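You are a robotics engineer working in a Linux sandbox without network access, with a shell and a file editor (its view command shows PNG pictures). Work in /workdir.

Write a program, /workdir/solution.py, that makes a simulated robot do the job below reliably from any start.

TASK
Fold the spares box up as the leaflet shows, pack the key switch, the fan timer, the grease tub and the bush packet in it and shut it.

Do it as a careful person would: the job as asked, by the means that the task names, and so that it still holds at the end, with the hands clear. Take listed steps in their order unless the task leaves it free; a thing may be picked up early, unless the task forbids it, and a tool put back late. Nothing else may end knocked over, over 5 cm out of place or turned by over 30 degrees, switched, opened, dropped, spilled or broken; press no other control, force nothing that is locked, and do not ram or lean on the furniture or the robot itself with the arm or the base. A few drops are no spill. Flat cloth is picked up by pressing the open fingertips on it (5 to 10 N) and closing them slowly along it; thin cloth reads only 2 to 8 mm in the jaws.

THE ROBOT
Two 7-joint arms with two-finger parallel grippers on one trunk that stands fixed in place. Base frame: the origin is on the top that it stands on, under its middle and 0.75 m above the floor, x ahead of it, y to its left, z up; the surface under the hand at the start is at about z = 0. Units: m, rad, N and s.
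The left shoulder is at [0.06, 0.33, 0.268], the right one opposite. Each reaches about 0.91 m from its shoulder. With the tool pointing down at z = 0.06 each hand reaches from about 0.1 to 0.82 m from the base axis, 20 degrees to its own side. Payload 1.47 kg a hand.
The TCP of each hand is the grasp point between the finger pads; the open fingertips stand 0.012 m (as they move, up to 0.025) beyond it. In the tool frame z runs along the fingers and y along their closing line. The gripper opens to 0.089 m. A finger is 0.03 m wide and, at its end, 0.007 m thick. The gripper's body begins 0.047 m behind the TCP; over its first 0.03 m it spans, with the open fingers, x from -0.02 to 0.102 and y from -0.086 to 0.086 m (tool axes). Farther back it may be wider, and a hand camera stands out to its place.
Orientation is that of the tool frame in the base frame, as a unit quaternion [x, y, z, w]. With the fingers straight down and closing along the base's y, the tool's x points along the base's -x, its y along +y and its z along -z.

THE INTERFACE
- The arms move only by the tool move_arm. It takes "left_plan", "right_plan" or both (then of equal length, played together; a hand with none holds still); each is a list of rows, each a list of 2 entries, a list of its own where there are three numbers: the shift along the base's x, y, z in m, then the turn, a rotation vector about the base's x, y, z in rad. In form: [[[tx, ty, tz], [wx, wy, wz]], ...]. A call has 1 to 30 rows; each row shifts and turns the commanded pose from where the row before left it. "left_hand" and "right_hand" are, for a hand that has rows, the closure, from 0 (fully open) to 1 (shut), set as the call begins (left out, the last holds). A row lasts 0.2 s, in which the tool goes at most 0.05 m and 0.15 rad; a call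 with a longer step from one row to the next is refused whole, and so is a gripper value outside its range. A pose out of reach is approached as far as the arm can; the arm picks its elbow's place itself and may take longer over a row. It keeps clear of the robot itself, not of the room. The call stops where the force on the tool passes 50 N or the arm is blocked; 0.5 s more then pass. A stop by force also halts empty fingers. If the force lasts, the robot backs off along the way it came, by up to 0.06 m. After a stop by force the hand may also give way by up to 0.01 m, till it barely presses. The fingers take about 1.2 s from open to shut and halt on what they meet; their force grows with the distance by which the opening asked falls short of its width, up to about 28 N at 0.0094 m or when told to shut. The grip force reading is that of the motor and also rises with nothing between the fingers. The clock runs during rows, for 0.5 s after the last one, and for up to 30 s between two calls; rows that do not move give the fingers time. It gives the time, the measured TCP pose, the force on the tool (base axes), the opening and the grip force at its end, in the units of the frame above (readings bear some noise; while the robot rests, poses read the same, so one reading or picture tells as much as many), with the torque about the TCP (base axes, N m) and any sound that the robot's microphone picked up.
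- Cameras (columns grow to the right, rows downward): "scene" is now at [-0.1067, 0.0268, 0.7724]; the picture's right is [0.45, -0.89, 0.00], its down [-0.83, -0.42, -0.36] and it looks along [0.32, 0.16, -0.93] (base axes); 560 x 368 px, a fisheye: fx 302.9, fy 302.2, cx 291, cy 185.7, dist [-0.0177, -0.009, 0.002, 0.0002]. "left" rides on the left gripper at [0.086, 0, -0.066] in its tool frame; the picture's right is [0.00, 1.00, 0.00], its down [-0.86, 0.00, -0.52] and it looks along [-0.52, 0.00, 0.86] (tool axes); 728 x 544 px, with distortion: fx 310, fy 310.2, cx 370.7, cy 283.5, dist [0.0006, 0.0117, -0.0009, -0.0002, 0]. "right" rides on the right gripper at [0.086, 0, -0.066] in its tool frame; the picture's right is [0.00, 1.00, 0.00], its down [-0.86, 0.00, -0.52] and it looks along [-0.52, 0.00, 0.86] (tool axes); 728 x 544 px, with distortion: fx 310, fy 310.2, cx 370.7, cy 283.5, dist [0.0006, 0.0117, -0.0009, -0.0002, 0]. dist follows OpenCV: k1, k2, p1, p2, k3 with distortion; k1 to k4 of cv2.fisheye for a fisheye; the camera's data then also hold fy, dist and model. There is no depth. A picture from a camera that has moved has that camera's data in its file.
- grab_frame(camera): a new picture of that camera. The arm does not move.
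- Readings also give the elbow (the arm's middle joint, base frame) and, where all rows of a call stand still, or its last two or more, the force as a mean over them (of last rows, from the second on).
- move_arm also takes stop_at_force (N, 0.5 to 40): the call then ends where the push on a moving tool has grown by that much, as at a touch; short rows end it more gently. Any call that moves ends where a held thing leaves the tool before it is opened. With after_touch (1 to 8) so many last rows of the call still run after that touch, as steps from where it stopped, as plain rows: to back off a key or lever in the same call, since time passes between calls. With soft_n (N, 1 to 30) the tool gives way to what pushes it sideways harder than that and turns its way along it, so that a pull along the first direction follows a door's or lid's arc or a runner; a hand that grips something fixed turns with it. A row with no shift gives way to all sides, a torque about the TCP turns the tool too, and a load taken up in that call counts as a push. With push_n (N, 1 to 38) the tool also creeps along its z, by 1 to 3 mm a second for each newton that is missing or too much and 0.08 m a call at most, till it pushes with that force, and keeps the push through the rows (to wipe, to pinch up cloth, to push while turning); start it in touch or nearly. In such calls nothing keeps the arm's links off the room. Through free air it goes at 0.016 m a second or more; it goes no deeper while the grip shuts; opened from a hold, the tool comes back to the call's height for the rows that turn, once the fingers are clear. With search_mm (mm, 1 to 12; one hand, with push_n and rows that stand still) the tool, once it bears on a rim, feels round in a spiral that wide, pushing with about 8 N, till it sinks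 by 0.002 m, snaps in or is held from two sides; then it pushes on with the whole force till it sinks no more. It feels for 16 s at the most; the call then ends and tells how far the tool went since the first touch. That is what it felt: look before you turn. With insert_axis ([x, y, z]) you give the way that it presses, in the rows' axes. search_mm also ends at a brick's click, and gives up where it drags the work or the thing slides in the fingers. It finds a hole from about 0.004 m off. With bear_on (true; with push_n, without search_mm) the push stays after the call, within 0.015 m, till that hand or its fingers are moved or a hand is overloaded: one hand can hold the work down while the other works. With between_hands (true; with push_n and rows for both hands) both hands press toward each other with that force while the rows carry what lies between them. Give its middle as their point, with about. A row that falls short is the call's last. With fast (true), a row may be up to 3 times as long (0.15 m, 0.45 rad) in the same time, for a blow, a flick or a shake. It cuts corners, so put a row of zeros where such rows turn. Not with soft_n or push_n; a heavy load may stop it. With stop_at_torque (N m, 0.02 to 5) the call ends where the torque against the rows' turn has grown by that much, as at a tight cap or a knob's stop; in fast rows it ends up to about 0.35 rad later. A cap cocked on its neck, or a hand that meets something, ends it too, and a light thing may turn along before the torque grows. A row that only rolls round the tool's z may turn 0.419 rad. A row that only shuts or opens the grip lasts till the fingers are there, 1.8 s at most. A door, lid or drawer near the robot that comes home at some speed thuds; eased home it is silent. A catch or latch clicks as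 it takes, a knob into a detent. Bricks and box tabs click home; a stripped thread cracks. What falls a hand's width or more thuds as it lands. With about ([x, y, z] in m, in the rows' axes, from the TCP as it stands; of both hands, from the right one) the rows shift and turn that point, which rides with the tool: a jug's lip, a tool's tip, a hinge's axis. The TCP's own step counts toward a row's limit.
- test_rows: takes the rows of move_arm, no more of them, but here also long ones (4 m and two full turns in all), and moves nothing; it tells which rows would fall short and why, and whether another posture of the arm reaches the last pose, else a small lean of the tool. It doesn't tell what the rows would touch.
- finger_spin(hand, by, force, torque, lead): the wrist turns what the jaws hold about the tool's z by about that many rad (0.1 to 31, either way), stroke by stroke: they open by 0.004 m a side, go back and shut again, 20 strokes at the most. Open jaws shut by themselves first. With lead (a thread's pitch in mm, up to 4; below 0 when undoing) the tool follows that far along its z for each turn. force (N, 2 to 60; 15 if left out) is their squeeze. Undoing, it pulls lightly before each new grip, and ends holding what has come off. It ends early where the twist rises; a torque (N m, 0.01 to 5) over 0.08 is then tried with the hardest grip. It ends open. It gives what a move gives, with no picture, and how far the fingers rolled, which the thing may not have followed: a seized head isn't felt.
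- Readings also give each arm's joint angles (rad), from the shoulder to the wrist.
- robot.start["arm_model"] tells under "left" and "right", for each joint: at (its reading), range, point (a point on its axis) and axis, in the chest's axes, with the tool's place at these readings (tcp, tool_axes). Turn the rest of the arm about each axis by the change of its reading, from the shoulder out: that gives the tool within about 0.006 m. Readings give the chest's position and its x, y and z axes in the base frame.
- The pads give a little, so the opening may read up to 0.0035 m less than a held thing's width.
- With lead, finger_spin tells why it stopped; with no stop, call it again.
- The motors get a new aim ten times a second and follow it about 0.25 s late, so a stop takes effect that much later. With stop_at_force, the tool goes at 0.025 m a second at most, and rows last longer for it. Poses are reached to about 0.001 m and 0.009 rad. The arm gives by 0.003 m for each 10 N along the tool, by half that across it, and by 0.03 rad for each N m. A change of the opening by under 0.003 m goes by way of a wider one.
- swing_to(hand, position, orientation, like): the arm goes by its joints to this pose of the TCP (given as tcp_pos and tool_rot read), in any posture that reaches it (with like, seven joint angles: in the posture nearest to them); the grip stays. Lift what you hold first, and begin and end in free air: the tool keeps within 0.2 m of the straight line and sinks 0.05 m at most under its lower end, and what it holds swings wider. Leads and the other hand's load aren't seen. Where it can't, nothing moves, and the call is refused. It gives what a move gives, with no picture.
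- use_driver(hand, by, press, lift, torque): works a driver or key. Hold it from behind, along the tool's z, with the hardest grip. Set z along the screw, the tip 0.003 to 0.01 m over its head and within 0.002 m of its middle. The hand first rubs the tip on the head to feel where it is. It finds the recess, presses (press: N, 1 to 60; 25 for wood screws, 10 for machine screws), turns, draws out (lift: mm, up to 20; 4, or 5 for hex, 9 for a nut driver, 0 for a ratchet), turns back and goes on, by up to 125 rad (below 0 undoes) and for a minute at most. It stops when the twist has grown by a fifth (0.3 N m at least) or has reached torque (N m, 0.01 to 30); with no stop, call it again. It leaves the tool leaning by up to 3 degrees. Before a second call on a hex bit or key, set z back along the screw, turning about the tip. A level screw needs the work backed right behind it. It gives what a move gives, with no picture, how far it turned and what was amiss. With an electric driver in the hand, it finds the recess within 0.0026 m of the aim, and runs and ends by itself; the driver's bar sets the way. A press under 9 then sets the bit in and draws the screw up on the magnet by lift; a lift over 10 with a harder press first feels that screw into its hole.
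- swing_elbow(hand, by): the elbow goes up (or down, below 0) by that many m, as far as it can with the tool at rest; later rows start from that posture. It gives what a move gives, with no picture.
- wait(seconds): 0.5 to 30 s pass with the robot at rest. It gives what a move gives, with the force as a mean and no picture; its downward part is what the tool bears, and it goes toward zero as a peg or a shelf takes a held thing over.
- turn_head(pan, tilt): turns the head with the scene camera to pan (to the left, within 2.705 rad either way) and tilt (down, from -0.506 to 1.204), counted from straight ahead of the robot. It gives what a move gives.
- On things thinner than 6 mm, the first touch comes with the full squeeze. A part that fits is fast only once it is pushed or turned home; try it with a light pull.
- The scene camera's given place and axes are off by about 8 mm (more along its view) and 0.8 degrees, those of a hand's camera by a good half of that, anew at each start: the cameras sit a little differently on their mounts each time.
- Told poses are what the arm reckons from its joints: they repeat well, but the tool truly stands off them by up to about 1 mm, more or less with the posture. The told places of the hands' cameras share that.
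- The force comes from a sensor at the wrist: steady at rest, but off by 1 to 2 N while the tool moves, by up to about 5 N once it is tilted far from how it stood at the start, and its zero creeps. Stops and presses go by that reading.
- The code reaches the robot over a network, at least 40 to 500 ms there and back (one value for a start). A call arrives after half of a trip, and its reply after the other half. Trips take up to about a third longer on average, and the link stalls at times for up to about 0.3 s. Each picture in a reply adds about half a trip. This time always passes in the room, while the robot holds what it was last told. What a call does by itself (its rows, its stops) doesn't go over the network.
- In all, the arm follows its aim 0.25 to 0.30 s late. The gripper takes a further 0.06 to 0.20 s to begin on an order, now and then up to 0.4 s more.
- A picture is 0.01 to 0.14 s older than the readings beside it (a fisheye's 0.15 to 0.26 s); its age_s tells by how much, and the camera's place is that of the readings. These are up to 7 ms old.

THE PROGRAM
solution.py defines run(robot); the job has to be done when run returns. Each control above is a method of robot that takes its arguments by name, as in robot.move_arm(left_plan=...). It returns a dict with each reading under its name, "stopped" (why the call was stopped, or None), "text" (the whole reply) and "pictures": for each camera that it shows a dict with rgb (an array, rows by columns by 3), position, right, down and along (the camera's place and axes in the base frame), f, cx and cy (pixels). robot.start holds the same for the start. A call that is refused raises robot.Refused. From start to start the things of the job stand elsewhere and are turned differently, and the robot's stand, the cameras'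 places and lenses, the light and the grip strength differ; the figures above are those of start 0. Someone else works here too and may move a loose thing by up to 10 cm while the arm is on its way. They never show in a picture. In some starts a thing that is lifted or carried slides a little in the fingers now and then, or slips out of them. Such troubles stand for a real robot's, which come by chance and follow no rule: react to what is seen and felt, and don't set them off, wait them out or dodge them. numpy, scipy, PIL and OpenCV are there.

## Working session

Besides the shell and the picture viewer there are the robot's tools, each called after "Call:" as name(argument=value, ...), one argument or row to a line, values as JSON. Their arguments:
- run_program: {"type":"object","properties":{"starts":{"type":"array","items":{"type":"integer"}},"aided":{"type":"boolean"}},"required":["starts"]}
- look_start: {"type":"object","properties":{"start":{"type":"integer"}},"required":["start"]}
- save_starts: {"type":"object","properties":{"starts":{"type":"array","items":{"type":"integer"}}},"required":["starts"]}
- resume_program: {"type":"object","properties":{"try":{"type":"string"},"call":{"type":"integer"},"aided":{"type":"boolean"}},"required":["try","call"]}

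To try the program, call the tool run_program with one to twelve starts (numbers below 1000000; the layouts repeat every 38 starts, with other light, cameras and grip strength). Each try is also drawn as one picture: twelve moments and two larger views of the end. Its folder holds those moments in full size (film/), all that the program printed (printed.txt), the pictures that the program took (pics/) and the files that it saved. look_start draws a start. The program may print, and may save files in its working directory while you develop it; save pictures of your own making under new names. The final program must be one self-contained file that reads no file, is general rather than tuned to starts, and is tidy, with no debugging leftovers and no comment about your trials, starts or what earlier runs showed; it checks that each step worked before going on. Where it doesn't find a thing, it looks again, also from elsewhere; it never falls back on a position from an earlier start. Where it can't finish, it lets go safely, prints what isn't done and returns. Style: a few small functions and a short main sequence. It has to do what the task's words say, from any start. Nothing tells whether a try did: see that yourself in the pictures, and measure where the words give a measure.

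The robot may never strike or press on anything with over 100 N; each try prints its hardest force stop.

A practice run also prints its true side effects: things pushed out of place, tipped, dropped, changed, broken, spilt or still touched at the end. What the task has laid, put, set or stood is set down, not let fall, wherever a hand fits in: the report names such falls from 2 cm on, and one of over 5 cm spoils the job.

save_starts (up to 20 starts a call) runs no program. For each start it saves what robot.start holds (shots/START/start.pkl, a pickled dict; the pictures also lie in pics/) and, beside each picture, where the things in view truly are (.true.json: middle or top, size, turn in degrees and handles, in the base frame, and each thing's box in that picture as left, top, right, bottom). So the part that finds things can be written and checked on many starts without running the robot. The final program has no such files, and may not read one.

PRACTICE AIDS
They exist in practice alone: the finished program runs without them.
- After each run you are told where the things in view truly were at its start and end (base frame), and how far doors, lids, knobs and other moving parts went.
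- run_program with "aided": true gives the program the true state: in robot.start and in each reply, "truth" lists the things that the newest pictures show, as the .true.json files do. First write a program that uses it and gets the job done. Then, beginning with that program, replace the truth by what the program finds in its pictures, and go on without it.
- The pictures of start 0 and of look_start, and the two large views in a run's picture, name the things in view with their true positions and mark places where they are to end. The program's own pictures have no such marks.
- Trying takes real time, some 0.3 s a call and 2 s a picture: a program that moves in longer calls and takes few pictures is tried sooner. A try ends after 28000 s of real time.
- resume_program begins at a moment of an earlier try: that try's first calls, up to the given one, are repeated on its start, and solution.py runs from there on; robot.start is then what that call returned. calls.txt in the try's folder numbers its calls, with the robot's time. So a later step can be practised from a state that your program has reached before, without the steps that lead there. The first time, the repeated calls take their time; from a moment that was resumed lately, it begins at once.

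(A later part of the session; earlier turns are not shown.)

View /tmp/m0.png

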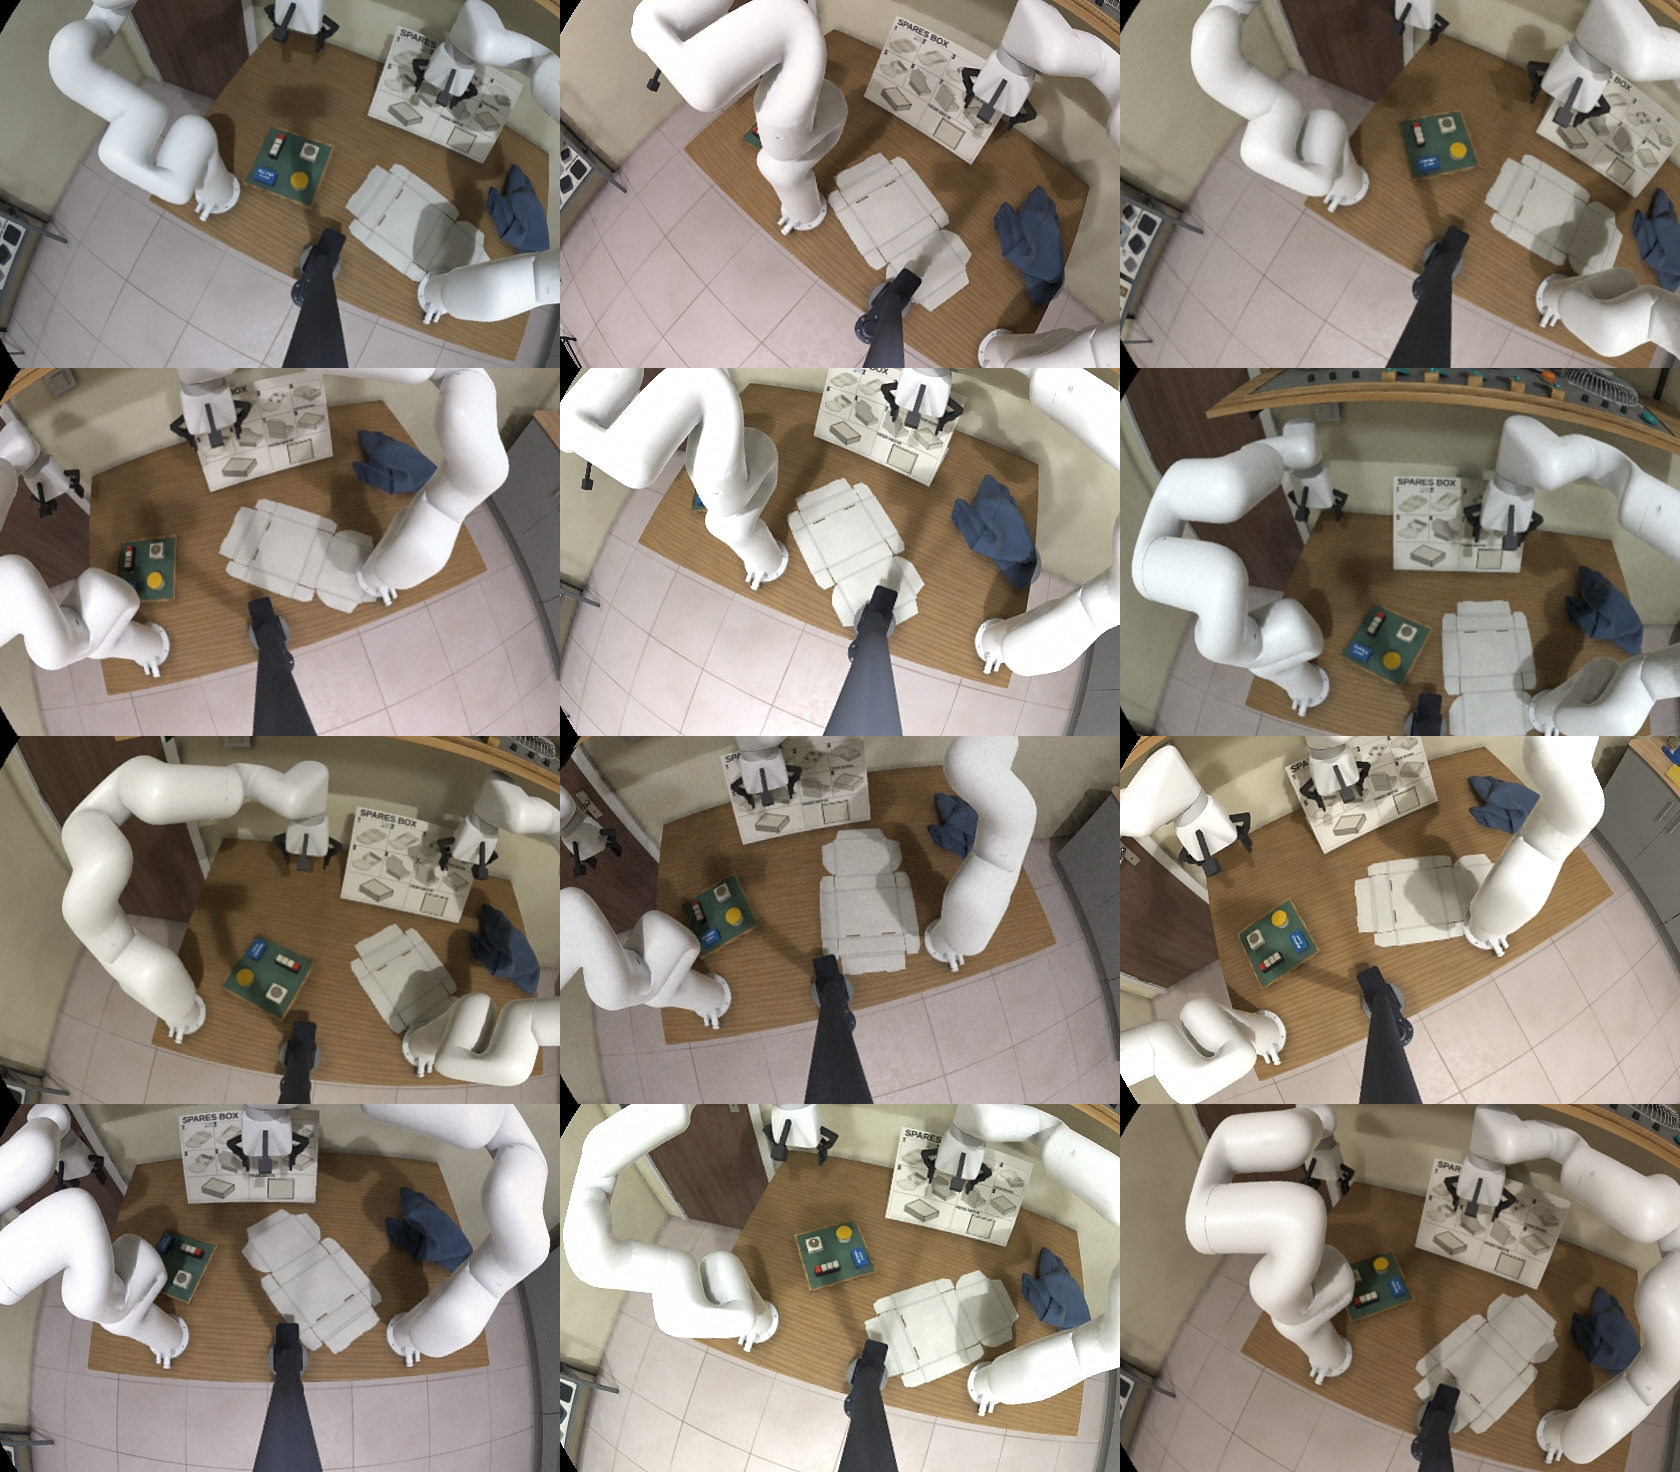

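```bash
mkdir -p /workdir/dev; cd /workdir; cat > solution.py <<'EOF'
import numpy as np
from scipy.spatial.transform import Rotation as Rot
from PIL import Image

DOWN = np.diag([-1.0, 1.0, -1.0])

def run(robot):
    st = dict(robot.start)
    def go(hand, p, R):
        p0 = np.array(st[hand + '_tcp_pos']); R0 = Rot.from_quat(st[hand + '_tool_rot'])
        d = np.array(p) - p0; w = (Rot.from_matrix(R) * R0.inv()).as_rotvec()
        n = int(max(np.linalg.norm(d) / 0.045, np.linalg.norm(w) / 0.14)) + 1
        r = robot.move_arm(**{hand + '_plan': [[list(d / n), list(w / n)]] * n})
        print(r['text'], r['pictures'].keys())
        st.update(r)
    def snap(c):
        r = robot.grab_frame(camera=c)
        print(r['text'], r['pictures'].keys())
    Ry = lambda a: Rot.from_euler('y', a, degrees=True).as_matrix()
    for y in (-0.08, -0.23):
        for p, a in (([0.47, y, 0.26], -30), ([0.47, y, 0.17], -30)):
            go('right', p, Ry(a) @ DOWN)
            snap('right')
    go('right', [0.33, -0.16, 0.26], DOWN)
    go('right', [0.26, -0.2, 0.26], Ry(31) @ DOWN)
    snap('right')
    go('right', [0.26, -0.12, 0.10], Ry(31) @ DOWN)
    snap('right')
    go('right', [0.24, -0.26, 0.10], Ry(31) @ DOWN)
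    snap('right')
    snap('scene')
EOF
```

```text
(no output)
```

Call:
run_program(
  starts=[0],
  aided=true,
)

```text
start 0: the program ran to its end; ended at 13 s after 16 calls; force stops 0; side effects: none; picture: runs/003_start0/film.png
truly, at the start (base frame, m): spares box middle [0.213, -0.179, 0.002], turned 167.0 degrees; key switch middle [0.248, 0.241, 0.022], turned -175.0 degrees; spares box inside top [0.213, -0.18, 0.003], turned 167.0 degrees; fan timer middle [0.271, 0.153, 0.024], turned -175.0 degrees; grease tub middle [0.176, 0.139, 0.022], turned -175.0 degrees; bush packet middle [0.152, 0.228, 0.019], turned -85.0 degrees; box leaflet middle [0.591, -0.155, 0.133], turned -86.0 degrees; spares box left front ear middle [0.341, -0.109, 0.002], turned to -0.0 degrees (shut 90.0, open 0.0); spares box left side middle [0.319, -0.203, 0.002], turned to 0.0 degrees (shut 90.0, open 0.0); spares box inner wall middle [0.246, -0.037, 0.002], turned to 0.0 degrees (shut 90.0, open 0.0); spares box wall top middle [0.24, -0.062, 0.002], turned to -0.0 degrees (shut 90.0, open 0.0); spares box front wall middle [0.234, -0.087, 0.002], turned to -0.0 degrees (shut 90.0, open 0.0); spares tray middle [0.217, 0.188, 0.007], turned -175.0 degrees; spares box left back ear middle [0.298, -0.295, 0.002], turned to 0.0 degrees (shut 90.0, open 0.0); rim cap middle [0.442, 0.235, 0.645], turned -90.0 degrees; rim cap middle [0.442, 0.28, 0.645], turned -90.0 degrees
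truly, at the end (base frame, m): spares box middle [0.213, -0.179, 0.002], turned 167.0 degrees; key switch middle [0.248, 0.241, 0.022], turned -175.0 degrees; spares box inside top [0.213, -0.18, 0.003], turned 167.0 degrees; fan timer middle [0.271, 0.153, 0.024], turned -175.0 degrees; grease tub middle [0.176, 0.139, 0.022], turned -175.0 degrees; bush packet middle [0.152, 0.228, 0.019], turned -85.0 degrees; spares box back wall middle [0.192, -0.27, 0.002], turned to -0.0 degrees (shut 90.0, open 0.0); spares box left back ear middle [0.298, -0.295, 0.002], turned to 0.0 degrees (shut 90.0, open 0.0); spares box left side middle [0.319, -0.203, 0.002], turned to 0.0 degrees (shut 90.0, open 0.0); spares box lid middle [0.171, -0.357, 0.002], turned to 0.0 degrees (shut 90.0, open 0.0); spares box left lid wing middle [0.267, -0.382, 0.002], turned to 0.0 degrees (shut 90.0, open 0.0); spares box right back ear middle [0.086, -0.245, 0.002], turned to 0.0 degrees (shut 90.0, open 0.0); spares box right side middle [0.107, -0.154, 0.002], turned to 0.0 degrees (shut 90.0, open 0.0); spares box front wall middle [0.234, -0.087, 0.002], turned to -0.0 degrees (shut 90.0, open 0.0); spares box left front ear middle [0.341, -0.109, 0.002], turned to -0.0 degrees (shut 90.0, open 0.0); spares box right lid wing middle [0.074, -0.337, 0.002], turned to 0.0 degrees (shut 90.0, open 0.0)
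truly, parts that move: spares box left front ear turns from 90 (shut) to 0 (open) degrees: -0 at the start, -0 to -0 on the way, -0 at the end; spares box left side turns from 90 (shut) to 0 (open) degrees: 0 at the start, 0 to 0 on the way, 0 at the end; spares box inner wall turns from 90 (shut) to 0 (open) degrees: 0 at the start, 0 to 0 on the way, 0 at the end; spares box wall top turns from 90 (shut) to 0 (open) degrees: -0 at the start, -0 to -0 on the way, -0 at the end; spares box front wall turns from 90 (shut) to 0 (open) degrees: -0 at the start, -0 to -0 on the way, -0 at the end; spares box left back ear turns from 90 (shut) to 0 (open) degrees: 0 at the start, 0 to 0 on the way, 0 at the end; spares box left lid wing turns from 90 (shut) to 0 (open) degrees: 0 at the start, 0 to 0 on the way, 0 at the end; spares box back wall turns from 90 (shut) to 0 (open) degrees: -0 at the start, -0 to -0 on the way, -0 at the end
.3, 0.3, 0.1]
left_moment: [-0.05, 0.04, 0.01]
left_width: 0.0888
left_grip_force: 0.0
left_joint angles: [1.401, -0.801, -0.819, 2.248, -0.557, 1.517, -2.344]
left_elbow: [0.067, 0.5189, 0.4981]
right_tcp_pos: [0.2604, -0.1998, 0.2601]
right_tool_rot: [-0.001, 0.964, 0.001, -0.266]
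right_contact_force: [0.0, -0.2, 0.0]
right_moment: [0.05, 0.0, 0.0]
right_width: 0.0888
right_grip_force: 0.0
right_joint angles: [0.668, -0.405, -0.258, 2.33, 0.133, 1.691, -2.702]
right_elbow: [0.0149, -0.383, 0.5572]
right joints allow a turn about the tool's z of: [6.283, -0.349]
chest position: [-0.0001, 0.0, 0.268]
chest axes: [[1.0, 0.0, 0.0], [0.0, 1.0, 0.0], [0.0, 0.0, 1.0]]
head pan, tilt: [0.464, 1.201] dict_keys([])
taken dict_keys(['right'])
clock: 10.7
left_tcp_pos: [0.3917, 0.2477, 0.2983]
left_tool_rot: [-0.002, 1.0, 0.001, 0.002]
left_contact_force: [-0.1, 0.3, 0.1]
left_moment: [-0.05, -0.02, 0.0]
left_width: 0.0888
left_grip_force: 0.0
left_joint angles: [1.401, -0.801, -0.819, 2.248, -0.557, 1.517, -2.344]
left_elbow: [0.0658, 0.519, 0.4978]
right_tcp_pos: [0.2592, -0.1212, 0.0997]
right_tool_rot: [0.0, 0.963, -0.001, -0.27]
right_contact_force: [0.4, 0.2, -0.1]
right_moment: [0.0, 0.05, 0.03]
right_width: 0.0888
right_grip_force: 0.1
right_joint angles: [0.764, -0.026, -0.173, 2.478, 0.314, 1.175, -2.744]
right_elbow: [0.0981, -0.3061, 0.562]
right joints allow a turn about the tool's z of: [5.76, -0.175]
chest position: [-0.0001, 0.0, 0.268]
chest axes: [[1.0, 0.0, 0.0], [0.0, 1.0, 0.0], [0.0, 0.0, 1.0]]
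head pan, tilt: [0.464, 1.201] dict_keys([])
taken dict_keys(['right'])
clock: 12.5
left_tcp_pos: [0.3917, 0.2476, 0.2983]
left_tool_rot: [-0.002, 1.0, 0.001, 0.002]
left_contact_force: [0.2, 0.1, 0.0]
left_moment: [-0.01, 0.04, 0.0]
left_width: 0.0888
left_grip_force: 0.0
left_joint angles: [1.401, -0.801, -0.819, 2.248, -0.557, 1.517, -2.344]
left_elbow: [0.0669, 0.5189, 0.4981]
right_tcp_pos: [0.2406, -0.2594, 0.0997]
right_tool_rot: [0.003, 0.964, 0.001, -0.266]
right_contact_force: [-0.1, -0.1, 0.1]
right_moment: [0.03, -0.03, 0.01]
right_width: 0.0888
right_grip_force: 0.0
right_joint angles: [0.557, -0.29, -0.326, 2.726, 0.049, 1.211, -2.899]
right_elbow: [0.0381, -0.363, 0.5631]
right joints allow a turn about the tool's z of: [6.109, -0.175]
chest position: [-0.0001, 0.0, 0.268]
chest axes: [[1.0, -0.0001, 0.0], [0.0001, 1.0, 0.0], [0.0, 0.0, 1.0]]
head pan, tilt: [0.464, 1.201] dict_keys([])
taken dict_keys(['right'])
taken dict_keys(['scene'])
```

```bash
cd /workdir; ls -R runs/003_start0; cat runs/003_start0/calls.txt | cut -c1-200; python3 -c "
from PIL import Image
import glob
f=sorted(glob.glob('runs/003_start0/pics/*right.png'))
print(f)
f=f[-7:]
W=Image.new('RGB',(728*2,544*2))
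for i,p in enumerate([f[0],f[2],f[1],f[3]]): W.paste(Image.open(p).rotate(180),((i%2)*728,(i//2)*544))
W.save('/tmp/a.png')
W=Image.new('RGB',(728*2,544*2))
for i,p in enumerate(f[4:]): W.paste(Image.open(p).rotate(180),((i%2)*728,(i//2)*544))
W.save('/tmp/b.png')
"
```

```text
runs/003_start0:
calls.txt
film
film.png
pics
printed.txt
solution.py

runs/003_start0/film:
00_0s.png
01_0s.png
02_6s.png
03_6s.png
04_6s.png
05_11s.png
06_11s.png
07_13s.png
08_13s.png
09_13s.png
10_13s.png
11_13s.png

runs/003_start0/pics:
000_left.json
000_left.png
000_right.json
000_right.png
000_scene.json
000_scene.png
002_right.json
002_right.png
004_right.json
004_right.png
006_right.json
006_right.png
009_right.json
009_right.png
012_right.json
012_right.png
014_right.json
014_right.png
017_right.json
017_right.png
018_scene.json
018_scene.png
1 1.5 s move_arm
2 1.6 s grab_frame
3 2.7 s move_arm
4 2.8 s grab_frame
5 4.3 s move_arm
6 4.4 s grab_frame
7 5.7 s move_arm
8 5.8 s grab_frame
9 7.7 s move_arm
10 9.1 s move_arm
11 9.2 s grab_frame
12 10.7 s move_arm
13 10.9 s grab_frame
14 12.5 s move_arm
15 12.6 s grab_frame
16 12.8 s grab_frame
['runs/003_start0/pics/000_right.png', 'runs/003_start0/pics/002_right.png', 'runs/003_start0/pics/004_right.png', 'runs/003_start0/pics/006_right.png', 'runs/003_start0/pics/009_right.png', 'runs/003_start0/pics/012_right.png', 'runs/003_start0/pics/014_right.png', 'runs/003_start0/pics/017_right.png']
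```

View /tmp/a.png

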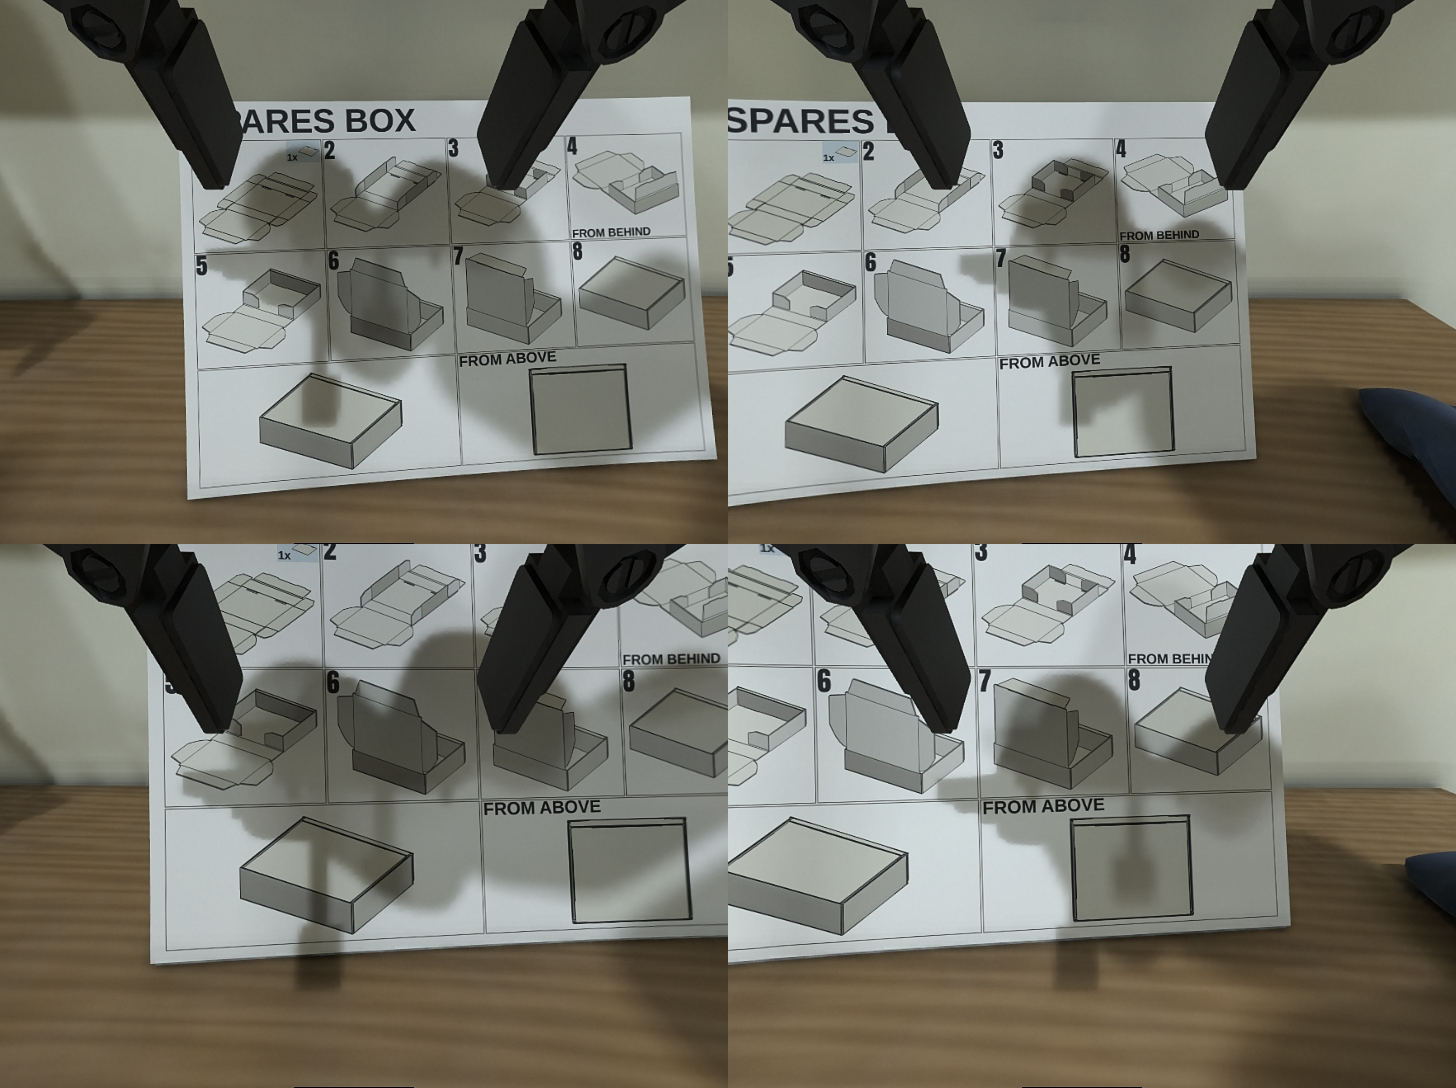

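View /tmp/b.png

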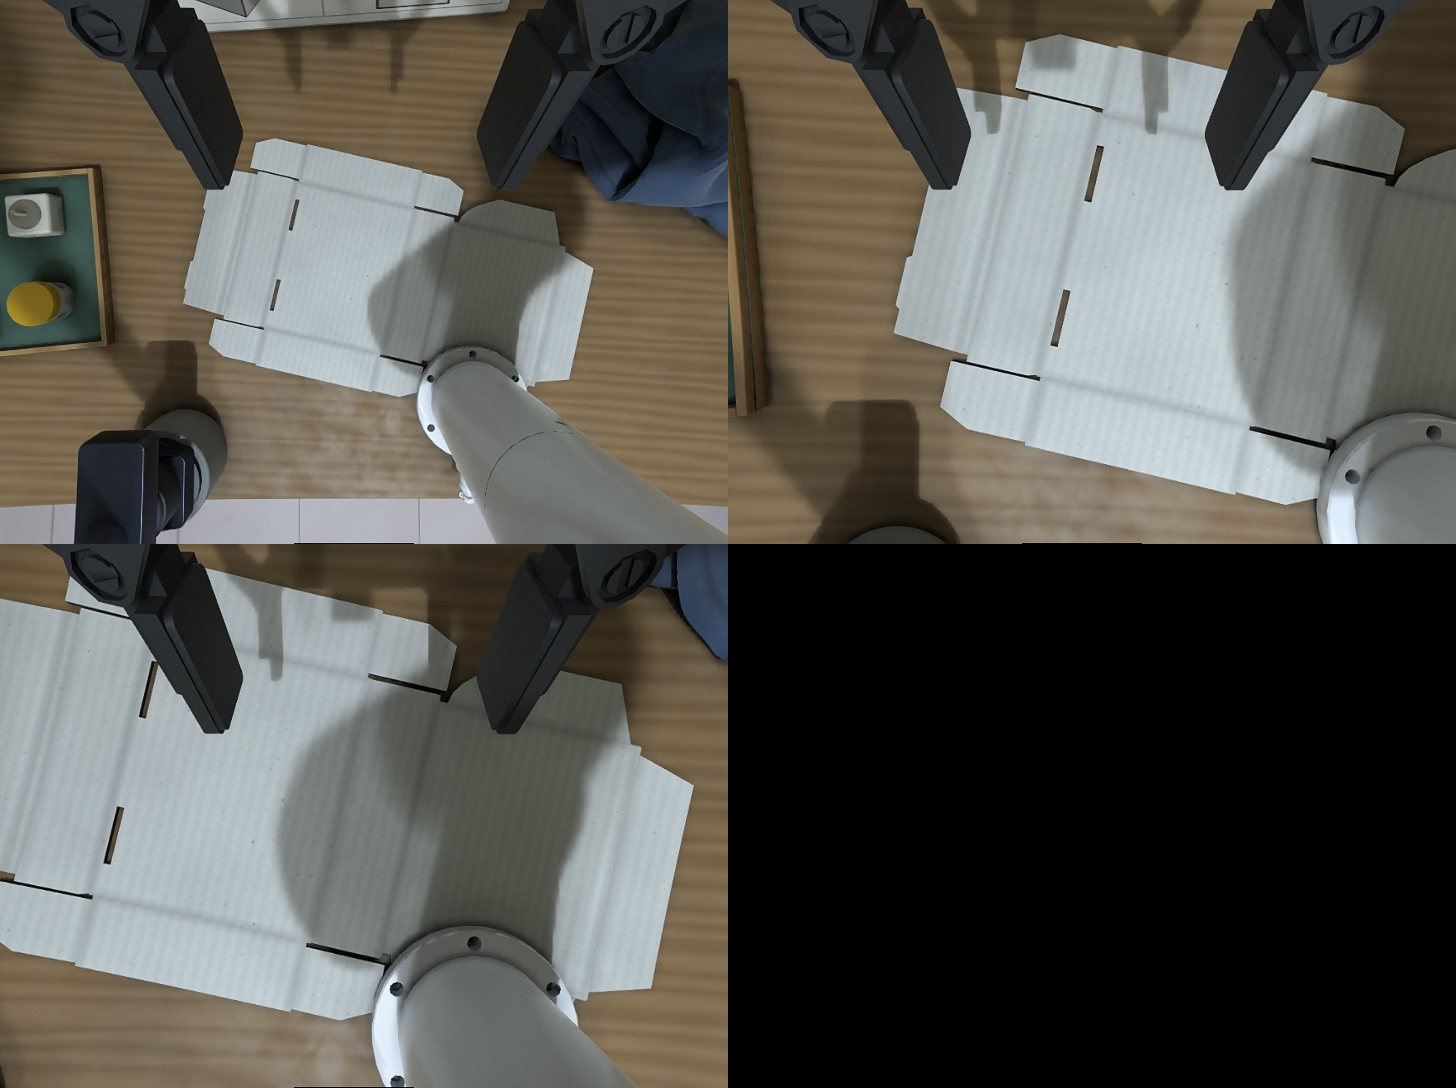

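```bash
cd /workdir; cat > solution.py <<'EOF'
import numpy as np
from scipy.spatial.transform import Rotation as Rot
from PIL import Image

DOWN = np.diag([-1.0, 1.0, -1.0])

def run(robot):
    st = dict(robot.start)
    def go(hand, p, R, **kw):
        p0 = np.array(st[hand + '_tcp_pos']); R0 = Rot.from_quat(st[hand + '_tool_rot'])
        d = np.array(p) - p0; w = (Rot.from_matrix(R) * R0.inv()).as_rotvec()
        n = int(max(np.linalg.norm(d) / 0.045, np.linalg.norm(w) / 0.14)) + 1
        r = robot.move_arm(**{hand + '_plan': [[list(d / n), list(w / n)]] * n}, **kw)
        st.update(r)
    def snap(c):
        r = robot.grab_frame(camera=c)
    Ry = lambda a: Rot.from_euler('y', a, degrees=True).as_matrix()
    go('right', [0.47, -0.1, 0.27], Ry(-40) @ DOWN)
    for y in (-0.05, -0.155, -0.26):
        go('right', [0.55, y, 0.265], Ry(-40) @ DOWN)
        snap('right')
    for y in (-0.26, -0.155, -0.05):
        go('right', [0.52, y, 0.20], Ry(-40) @ DOWN)
        snap('right')
    go('right', [0.40, -0.1, 0.2], Ry(0) @ DOWN)
    for w in (0.5, 0.8, 1.0):
        go('right', [0.40, -0.1, 0.2], Ry(0) @ DOWN, right_hand=w)
        robot.wait(seconds=1)
        snap('right')
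    Rx = lambda a: Rot.from_euler('x', a, degrees=True).as_matrix()
    Rz = lambda a: Rot.from_euler('z', a, degrees=True).as_matrix()
    # side views of the right gripper
    go('right', [0.33, -0.05, 0.13], Ry(0) @ DOWN, right_hand=0)
    go('left', [0.33, 0.13, 0.25], Rz(-90) @ Ry(-45) @ DOWN)
    for yaw in (0, 90):
        for w in (0, 0.5, 1):
            go('right', [0.33, -0.05, 0.13], Rz(yaw) @ DOWN, right_hand=w)
            r = robot.wait(seconds=1.5)
            print(r['right_width'], r['right_tcp_pos'])
            snap('left')
    snap('scene')
EOF
```

```text
(no output)
```

Call:
run_program(
  starts=[0],
)

```text
start 0: the program ran to its end; ended at 50 s after 44 calls; force stops 0; side effects: none; picture: runs/004_start0/film.png
truly, at the start (base frame, m): spares box middle [0.213, -0.179, 0.002], turned 167.0 degrees; key switch middle [0.248, 0.241, 0.022], turned -175.0 degrees; spares box inside top [0.213, -0.18, 0.003], turned 167.0 degrees; fan timer middle [0.271, 0.153, 0.024], turned -175.0 degrees; grease tub middle [0.176, 0.139, 0.022], turned -175.0 degrees; bush packet middle [0.152, 0.228, 0.019], turned -85.0 degrees; box leaflet middle [0.591, -0.155, 0.133], turned -86.0 degrees; spares box left front ear middle [0.341, -0.109, 0.002], turned to -0.0 degrees (shut 90.0, open 0.0); spares box left side middle [0.319, -0.203, 0.002], turned to 0.0 degrees (shut 90.0, open 0.0); spares box inner wall middle [0.246, -0.037, 0.002], turned to 0.0 degrees (shut 90.0, open 0.0); spares box wall top middle [0.24, -0.062, 0.002], turned to -0.0 degrees (shut 90.0, open 0.0); spares box front wall middle [0.234, -0.087, 0.002], turned to -0.0 degrees (shut 90.0, open 0.0); spares tray middle [0.217, 0.188, 0.007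], turned -175.0 degrees; spares box left back ear middle [0.298, -0.295, 0.002], turned to 0.0 degrees (shut 90.0, open 0.0); rim cap middle [0.442, 0.235, 0.645], turned -90.0 degrees; rim cap middle [0.442, 0.28, 0.645], turned -90.0 degrees
truly, at the end (base frame, m): spares box middle [0.213, -0.179, 0.002], turned 167.0 degrees; key switch middle [0.248, 0.241, 0.022], turned -175.0 degrees; spares box inside top [0.213, -0.18, 0.003], turned 167.0 degrees; fan timer middle [0.271, 0.153, 0.024], turned -175.0 degrees; grease tub middle [0.176, 0.139, 0.022], turned -175.0 degrees; bush packet middle [0.152, 0.228, 0.019], turned -85.0 degrees; spares box left front ear middle [0.341, -0.109, 0.002], turned to -0.0 degrees (shut 90.0, open 0.0); spares box inner wall middle [0.246, -0.037, 0.002], turned to 0.0 degrees (shut 90.0, open 0.0); spares box wall top middle [0.24, -0.062, 0.002], turned to -0.0 degrees (shut 90.0, open 0.0); spares box front wall middle [0.234, -0.087, 0.002], turned to -0.0 degrees (shut 90.0, open 0.0); spares box left side middle [0.319, -0.203, 0.002], turned to 0.0 degrees (shut 90.0, open 0.0); spares box right front ear middle [0.129, -0.06, 0.002], turned to -0.0 degrees (shut 90.0, open 0.0); box leaflet middle [0.591, -0.155, 0.133], turned -86.0 degrees; spares box left back ear middle [0.298, -0.295, 0.002], turned to 0.0 degrees (shut 90.0, open 0.0); spares box right side middle [0.107, -0.154, 0.002], turned to 0.0 degrees (shut 90.0, open 0.0); spares tray middle [0.217, 0.188, 0.007], turned -175.0 degrees
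truly, parts that move: spares box left front ear turns from 90 (shut) to 0 (open) degrees: -0 at the start, -0 to -0 on the way, -0 at the end; spares box left side turns from 90 (shut) to 0 (open) degrees: 0 at the start, 0 to 0 on the way, 0 at the end; spares box inner wall turns from 90 (shut) to 0 (open) degrees: 0 at the start, 0 to 0 on the way, 0 at the end; spares box wall top turns from 90 (shut) to 0 (open) degrees: -0 at the start, -0 to -0 on the way, -0 at the end; spares box front wall turns from 90 (shut) to 0 (open) degrees: -0 at the start, -0 to -0 on the way, -0 at the end; spares box left back ear turns from 90 (shut) to 0 (open) degrees: 0 at the start, 0 to 0 on the way, 0 at the end; spares box left lid wing turns from 90 (shut) to 0 (open) degrees: 0 at the start, 0 to 0 on the way, 0 at the end; spares box back wall turns from 90 (shut) to 0 (open) degrees: -0 at the start, -0 to -0 on the way, -0 at the end
0.0888 [0.3309, -0.0494, 0.1308]
0.044 [0.33, -0.0499, 0.1297]
0.0 [0.33, -0.0499, 0.1297]
0.0888 [0.3298, -0.0501, 0.1298]
0.0445 [0.33, -0.0498, 0.1309]
0.0 [0.3302, -0.0508, 0.1297]
```

```bash
cd /workdir; cat > dev/mont.py <<'EOF'
import sys
from PIL import Image, ImageDraw
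def mont(files, out, cols=2, rot=0, scale=1.0, crop=None):
    ims=[Image.open(f).convert('RGB') for f in files]
    if crop: ims=[i.crop(crop) for i in ims]
    if rot: ims=[i.rotate(rot) for i in ims]
    ims=[i.resize((int(i.width*scale),int(i.height*scale)),Image.LANCZOS) for i in ims]
    w=max(i.width for i in ims); h=max(i.height for i in ims)
    W=Image.new('RGB',(w*cols,h*((len(ims)+cols-1)//cols)))
    for k,i in enumerate(ims):
        ImageDraw.Draw(i).text((3,3),files[k].split('/')[-1],fill=(255,255,0))
        W.paste(i,((k%cols)*w,(k//cols)*h))
    W.save(out)
if __name__=='__main__':
    mont(sys.argv[5:],sys.argv[1],int(sys.argv[2]),int(sys.argv[3]),float(sys.argv[4]))
EOF
ls runs/004_start0/pics/*.png; python3 dev/mont.py /tmp/a.png 2 180 1 $(ls runs/004_start0/pics/*right.png | sed -n 2,7p); python3 dev/mont.py /tmp/b.png 3 180 0.8 $(ls runs/004_start0/pics/*left.png | sed -n 2,7p) $(ls runs/004_start0/pics/*right.png | sed -n 8,10p)
```

```text
runs/004_start0/pics/000_left.png
runs/004_start0/pics/000_right.png
runs/004_start0/pics/000_scene.png
runs/004_start0/pics/003_right.png
runs/004_start0/pics/005_right.png
runs/004_start0/pics/008_right.png
runs/004_start0/pics/010_right.png
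runs/004_start0/pics/012_right.png
runs/004_start0/pics/014_right.png
runs/004_start0/pics/019_right.png
runs/004_start0/pics/023_right.png
runs/004_start0/pics/026_right.png
runs/004_start0/pics/033_left.png
runs/004_start0/pics/036_left.png
runs/004_start0/pics/040_left.png
runs/004_start0/pics/044_left.png
runs/004_start0/pics/048_left.png
runs/004_start0/pics/051_left.png
runs/004_start0/pics/052_scene.png
```

View /tmp/a.png

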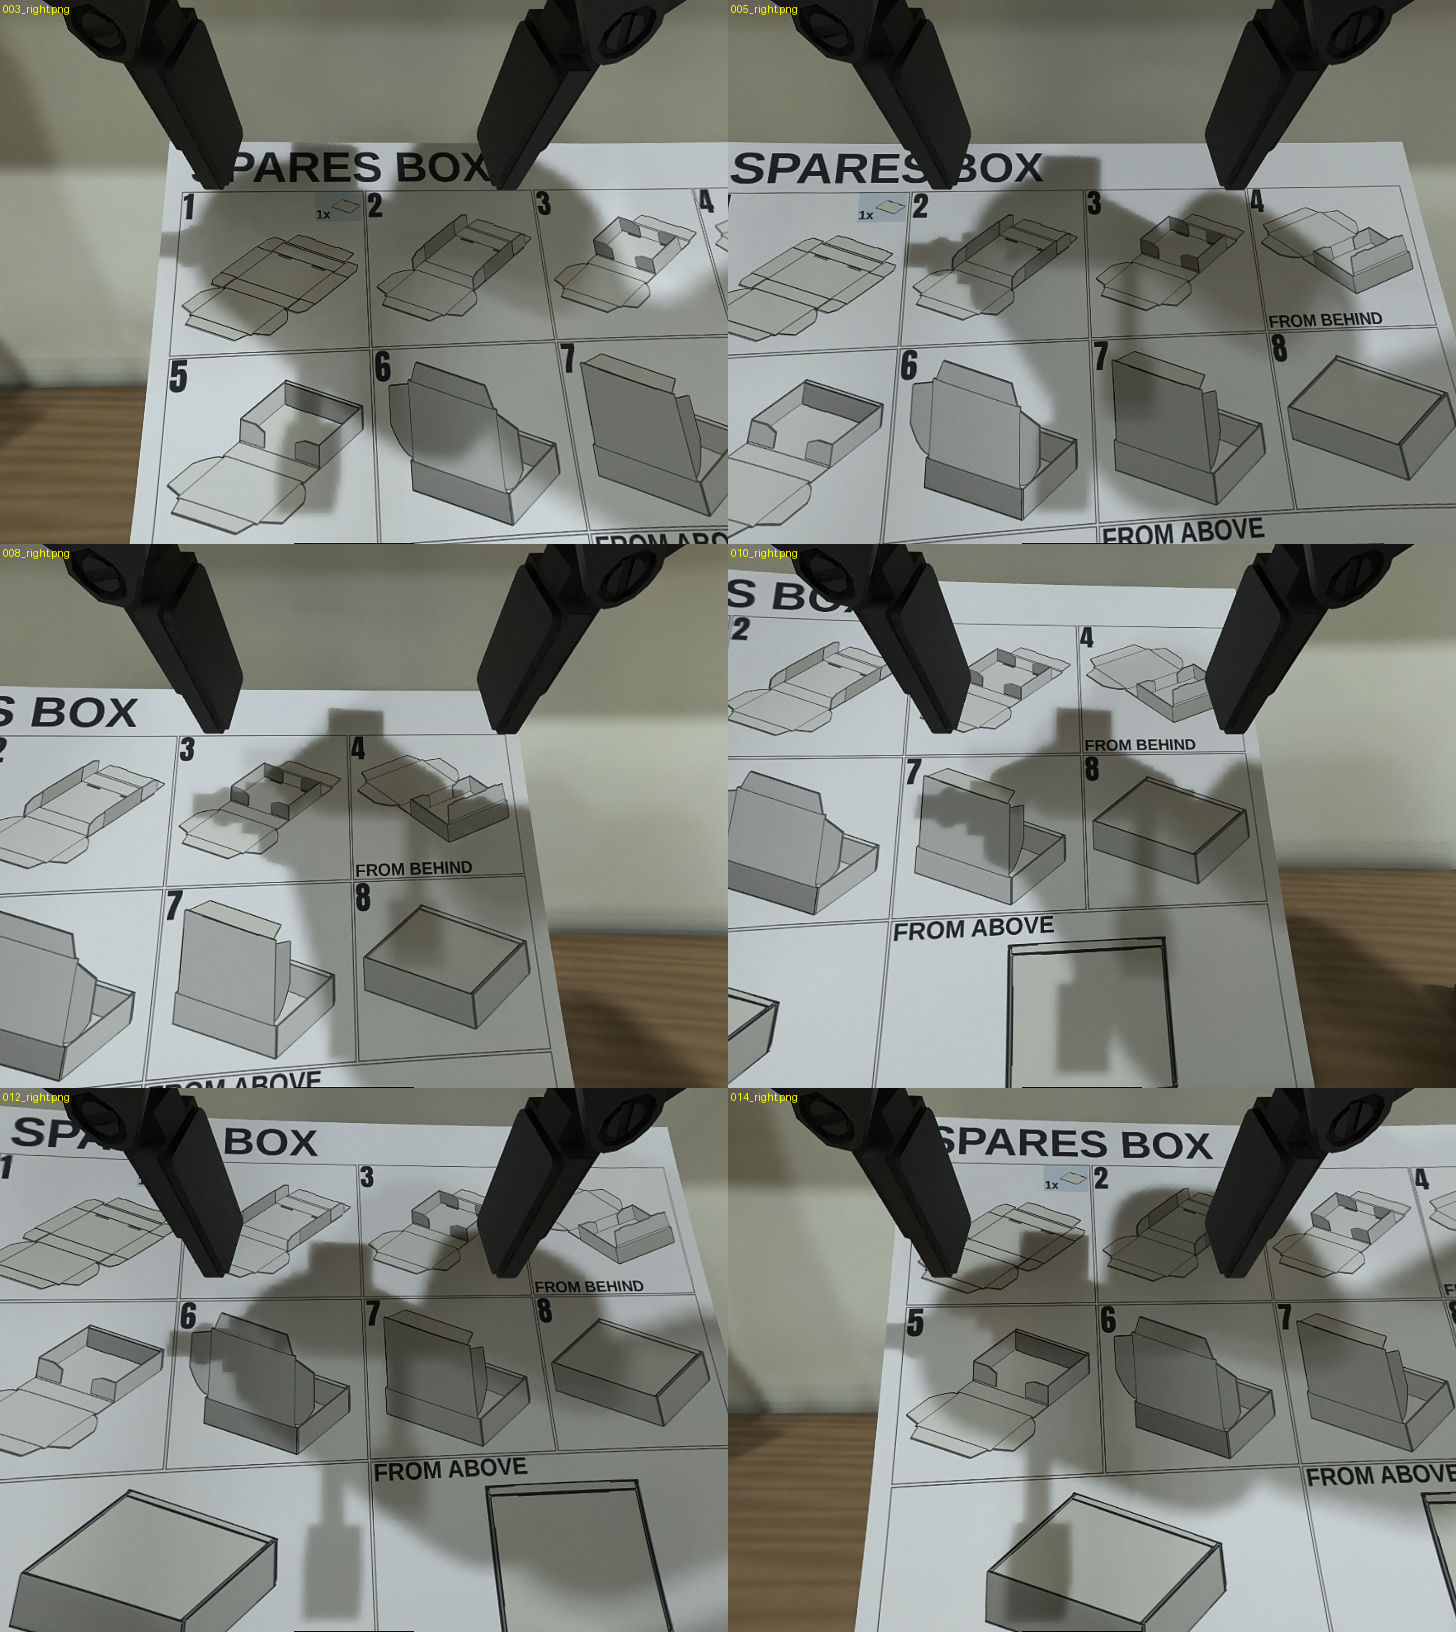

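View /tmp/b.png

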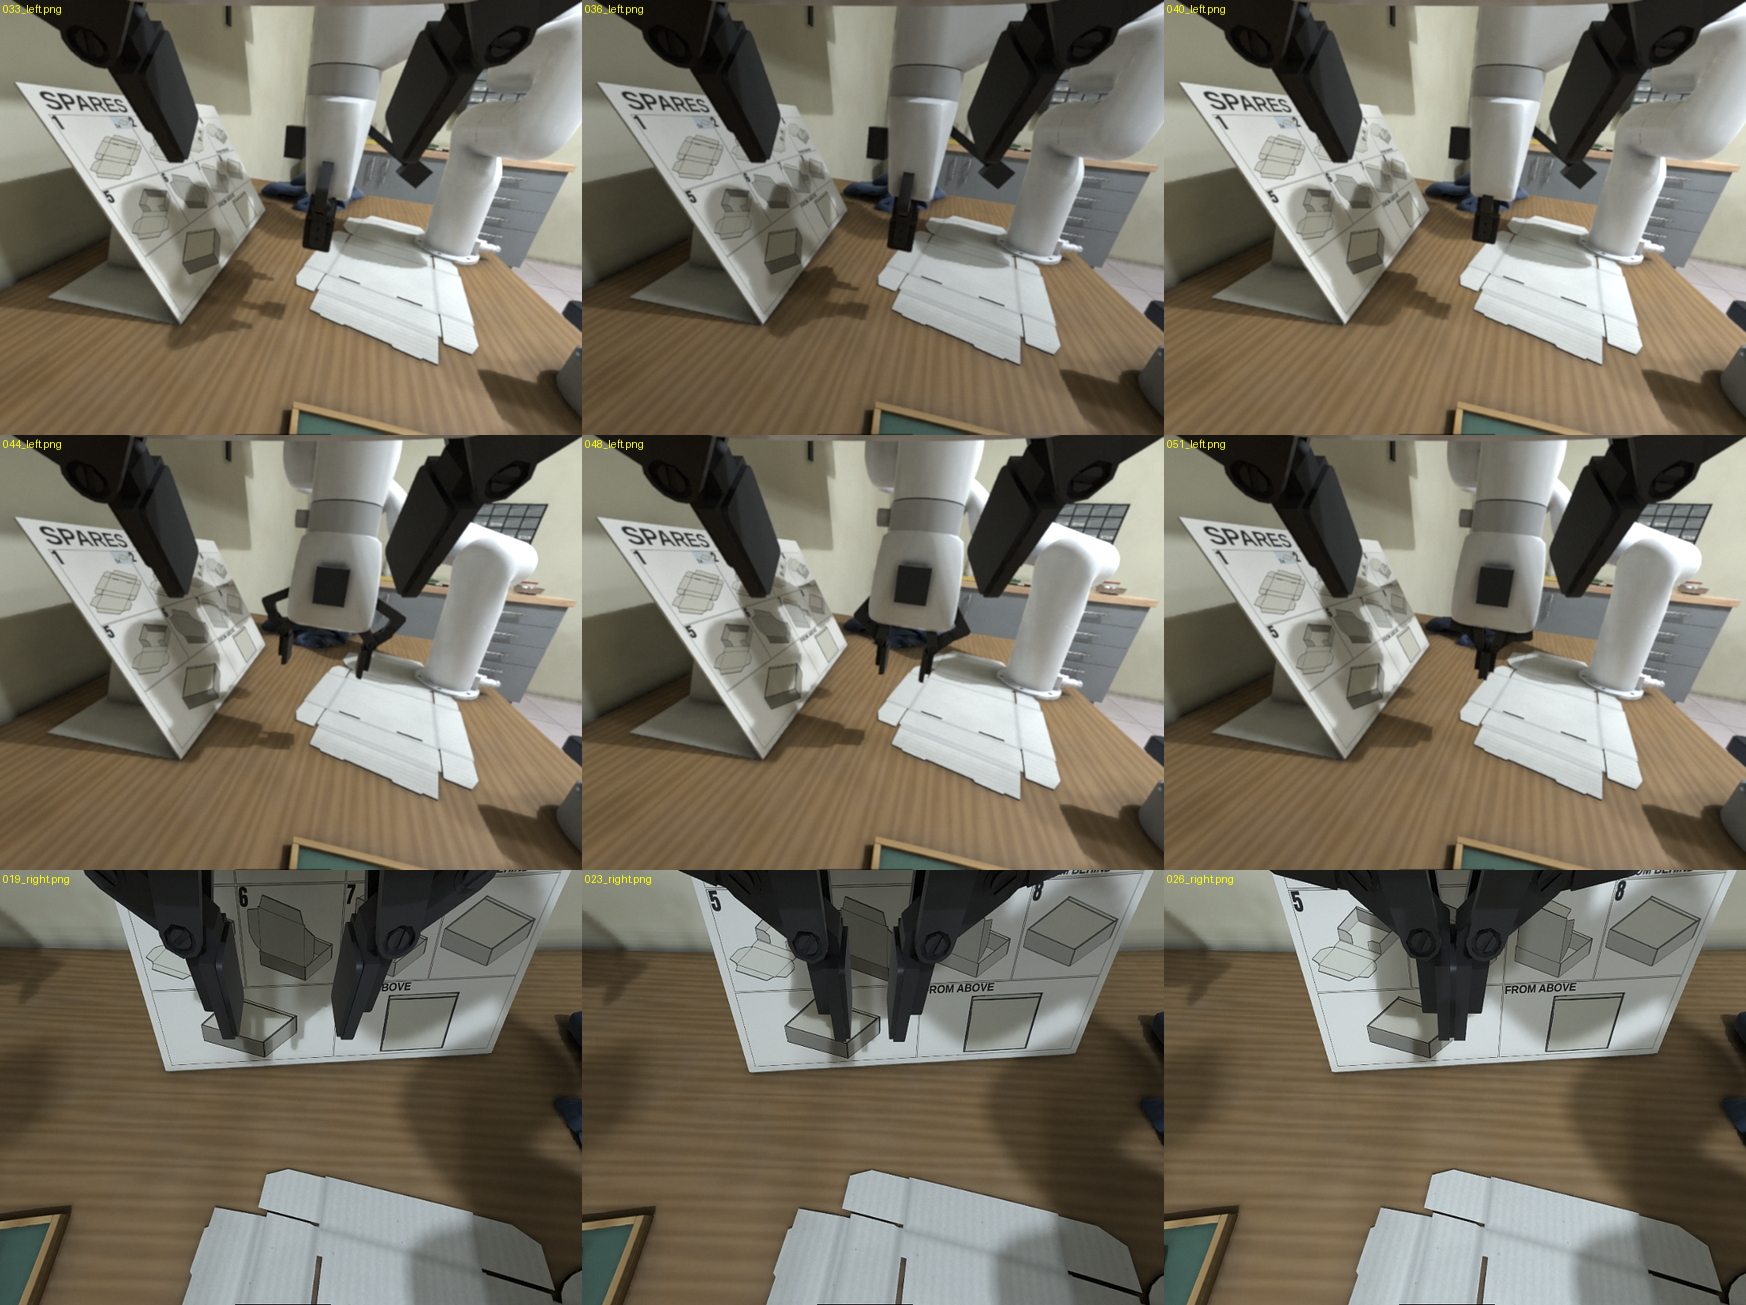

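```bash
cd /workdir; python3 -c "import mujoco" ; python3 -c "import matplotlib"; cat > dev/cam.py <<'EOF'
import json, numpy as np, cv2
from PIL import Image
def load(png):
    c=json.load(open(png[:-4]+'.json'))
    for k in ('position','right','down','along','dist'): c[k]=np.array(c[k],float)
    c['rgb']=np.array(Image.open(png).convert('RGB'))
    return c
def project(c,P):
    d=np.asarray(P,float)-c['position']
    x,y,z=d@c['right'],d@c['down'],d@c['along']
    k=c['dist']
    if c['model']=='fisheye':
        r=np.hypot(x,y)+1e-12; t=np.arctan2(r,z); t2=t*t
        s=t*(1+t2*(k[0]+t2*(k[1]+t2*(k[2]+t2*k[3]))))/r
        a,b=x*s,y*s
    else:
        z=np.maximum(z,1e-4)
        x,y=x/z,y/z; r2=x*x+y*y; s=1+r2*(k[0]+r2*(k[1]+r2*k[4]))
        a=x*s+2*k[2]*x*y+k[3]*(r2+2*x*x); b=y*s+k[2]*(r2+2*y*y)+2*k[3]*x*y
    return np.stack([c['f']*a+c['cx'],c['fy']*b+c['cy']],-1)
EOF
python3 - <<'EOF'
import sys; sys.path.insert(0,'dev')
from cam import *
import json
T={t['name']:t for t in json.load(open('shots/0/pics/000_scene.true.json'))['things']}
ang=np.radians(167-0.2); c0=np.array([0.2129,-0.1794,0.003])
eu=np.array([np.cos(ang),np.sin(ang),0]); ev=np.array([-np.sin(ang),np.cos(ang),0])
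S=3.2
us=np.arange(-150,150,1/S); vs=np.arange(-190,320,1/S)
V,U=np.meshgrid(vs,us)
P=c0+U[...,None]*eu/1000+V[...,None]*ev/1000
out=[]
for f in ('014','017'):
    c=load(f'runs/003_start0/pics/{f}_right.png')
    m=project(c,P).astype(np.float32)
    out.append(cv2.remap(c['rgb'],m[...,0],m[...,1],cv2.INTER_CUBIC))
o=np.where((V<60)[...,None],out[0],out[1])
o=np.clip(o*1.15,0,255).astype(np.uint8)
for v in range(-180,320,20):
    for u in range(-140,150,20):
        x,y=int((v+190)*S),int((u+150)*S)
        cv2.drawMarker(o,(x,y),(255,0,0),cv2.MARKER_CROSS,5,1)
    cv2.putText(o,str(v),(x-12,14),0,0.4,(255,255,0),1)
for u in range(-140,150,20): cv2.putText(o,str(u),(2,int((u+150)*S)+4),0,0.4,(255,255,0),1)
Image.fromarray(o).save('/tmp/a.png')
EOF
```

```text
Traceback (most recent call last):
  File "<string>", line 1, in <module>
    import matplotlib
ModuleNotFoundError: No module named 'matplotlib'
```

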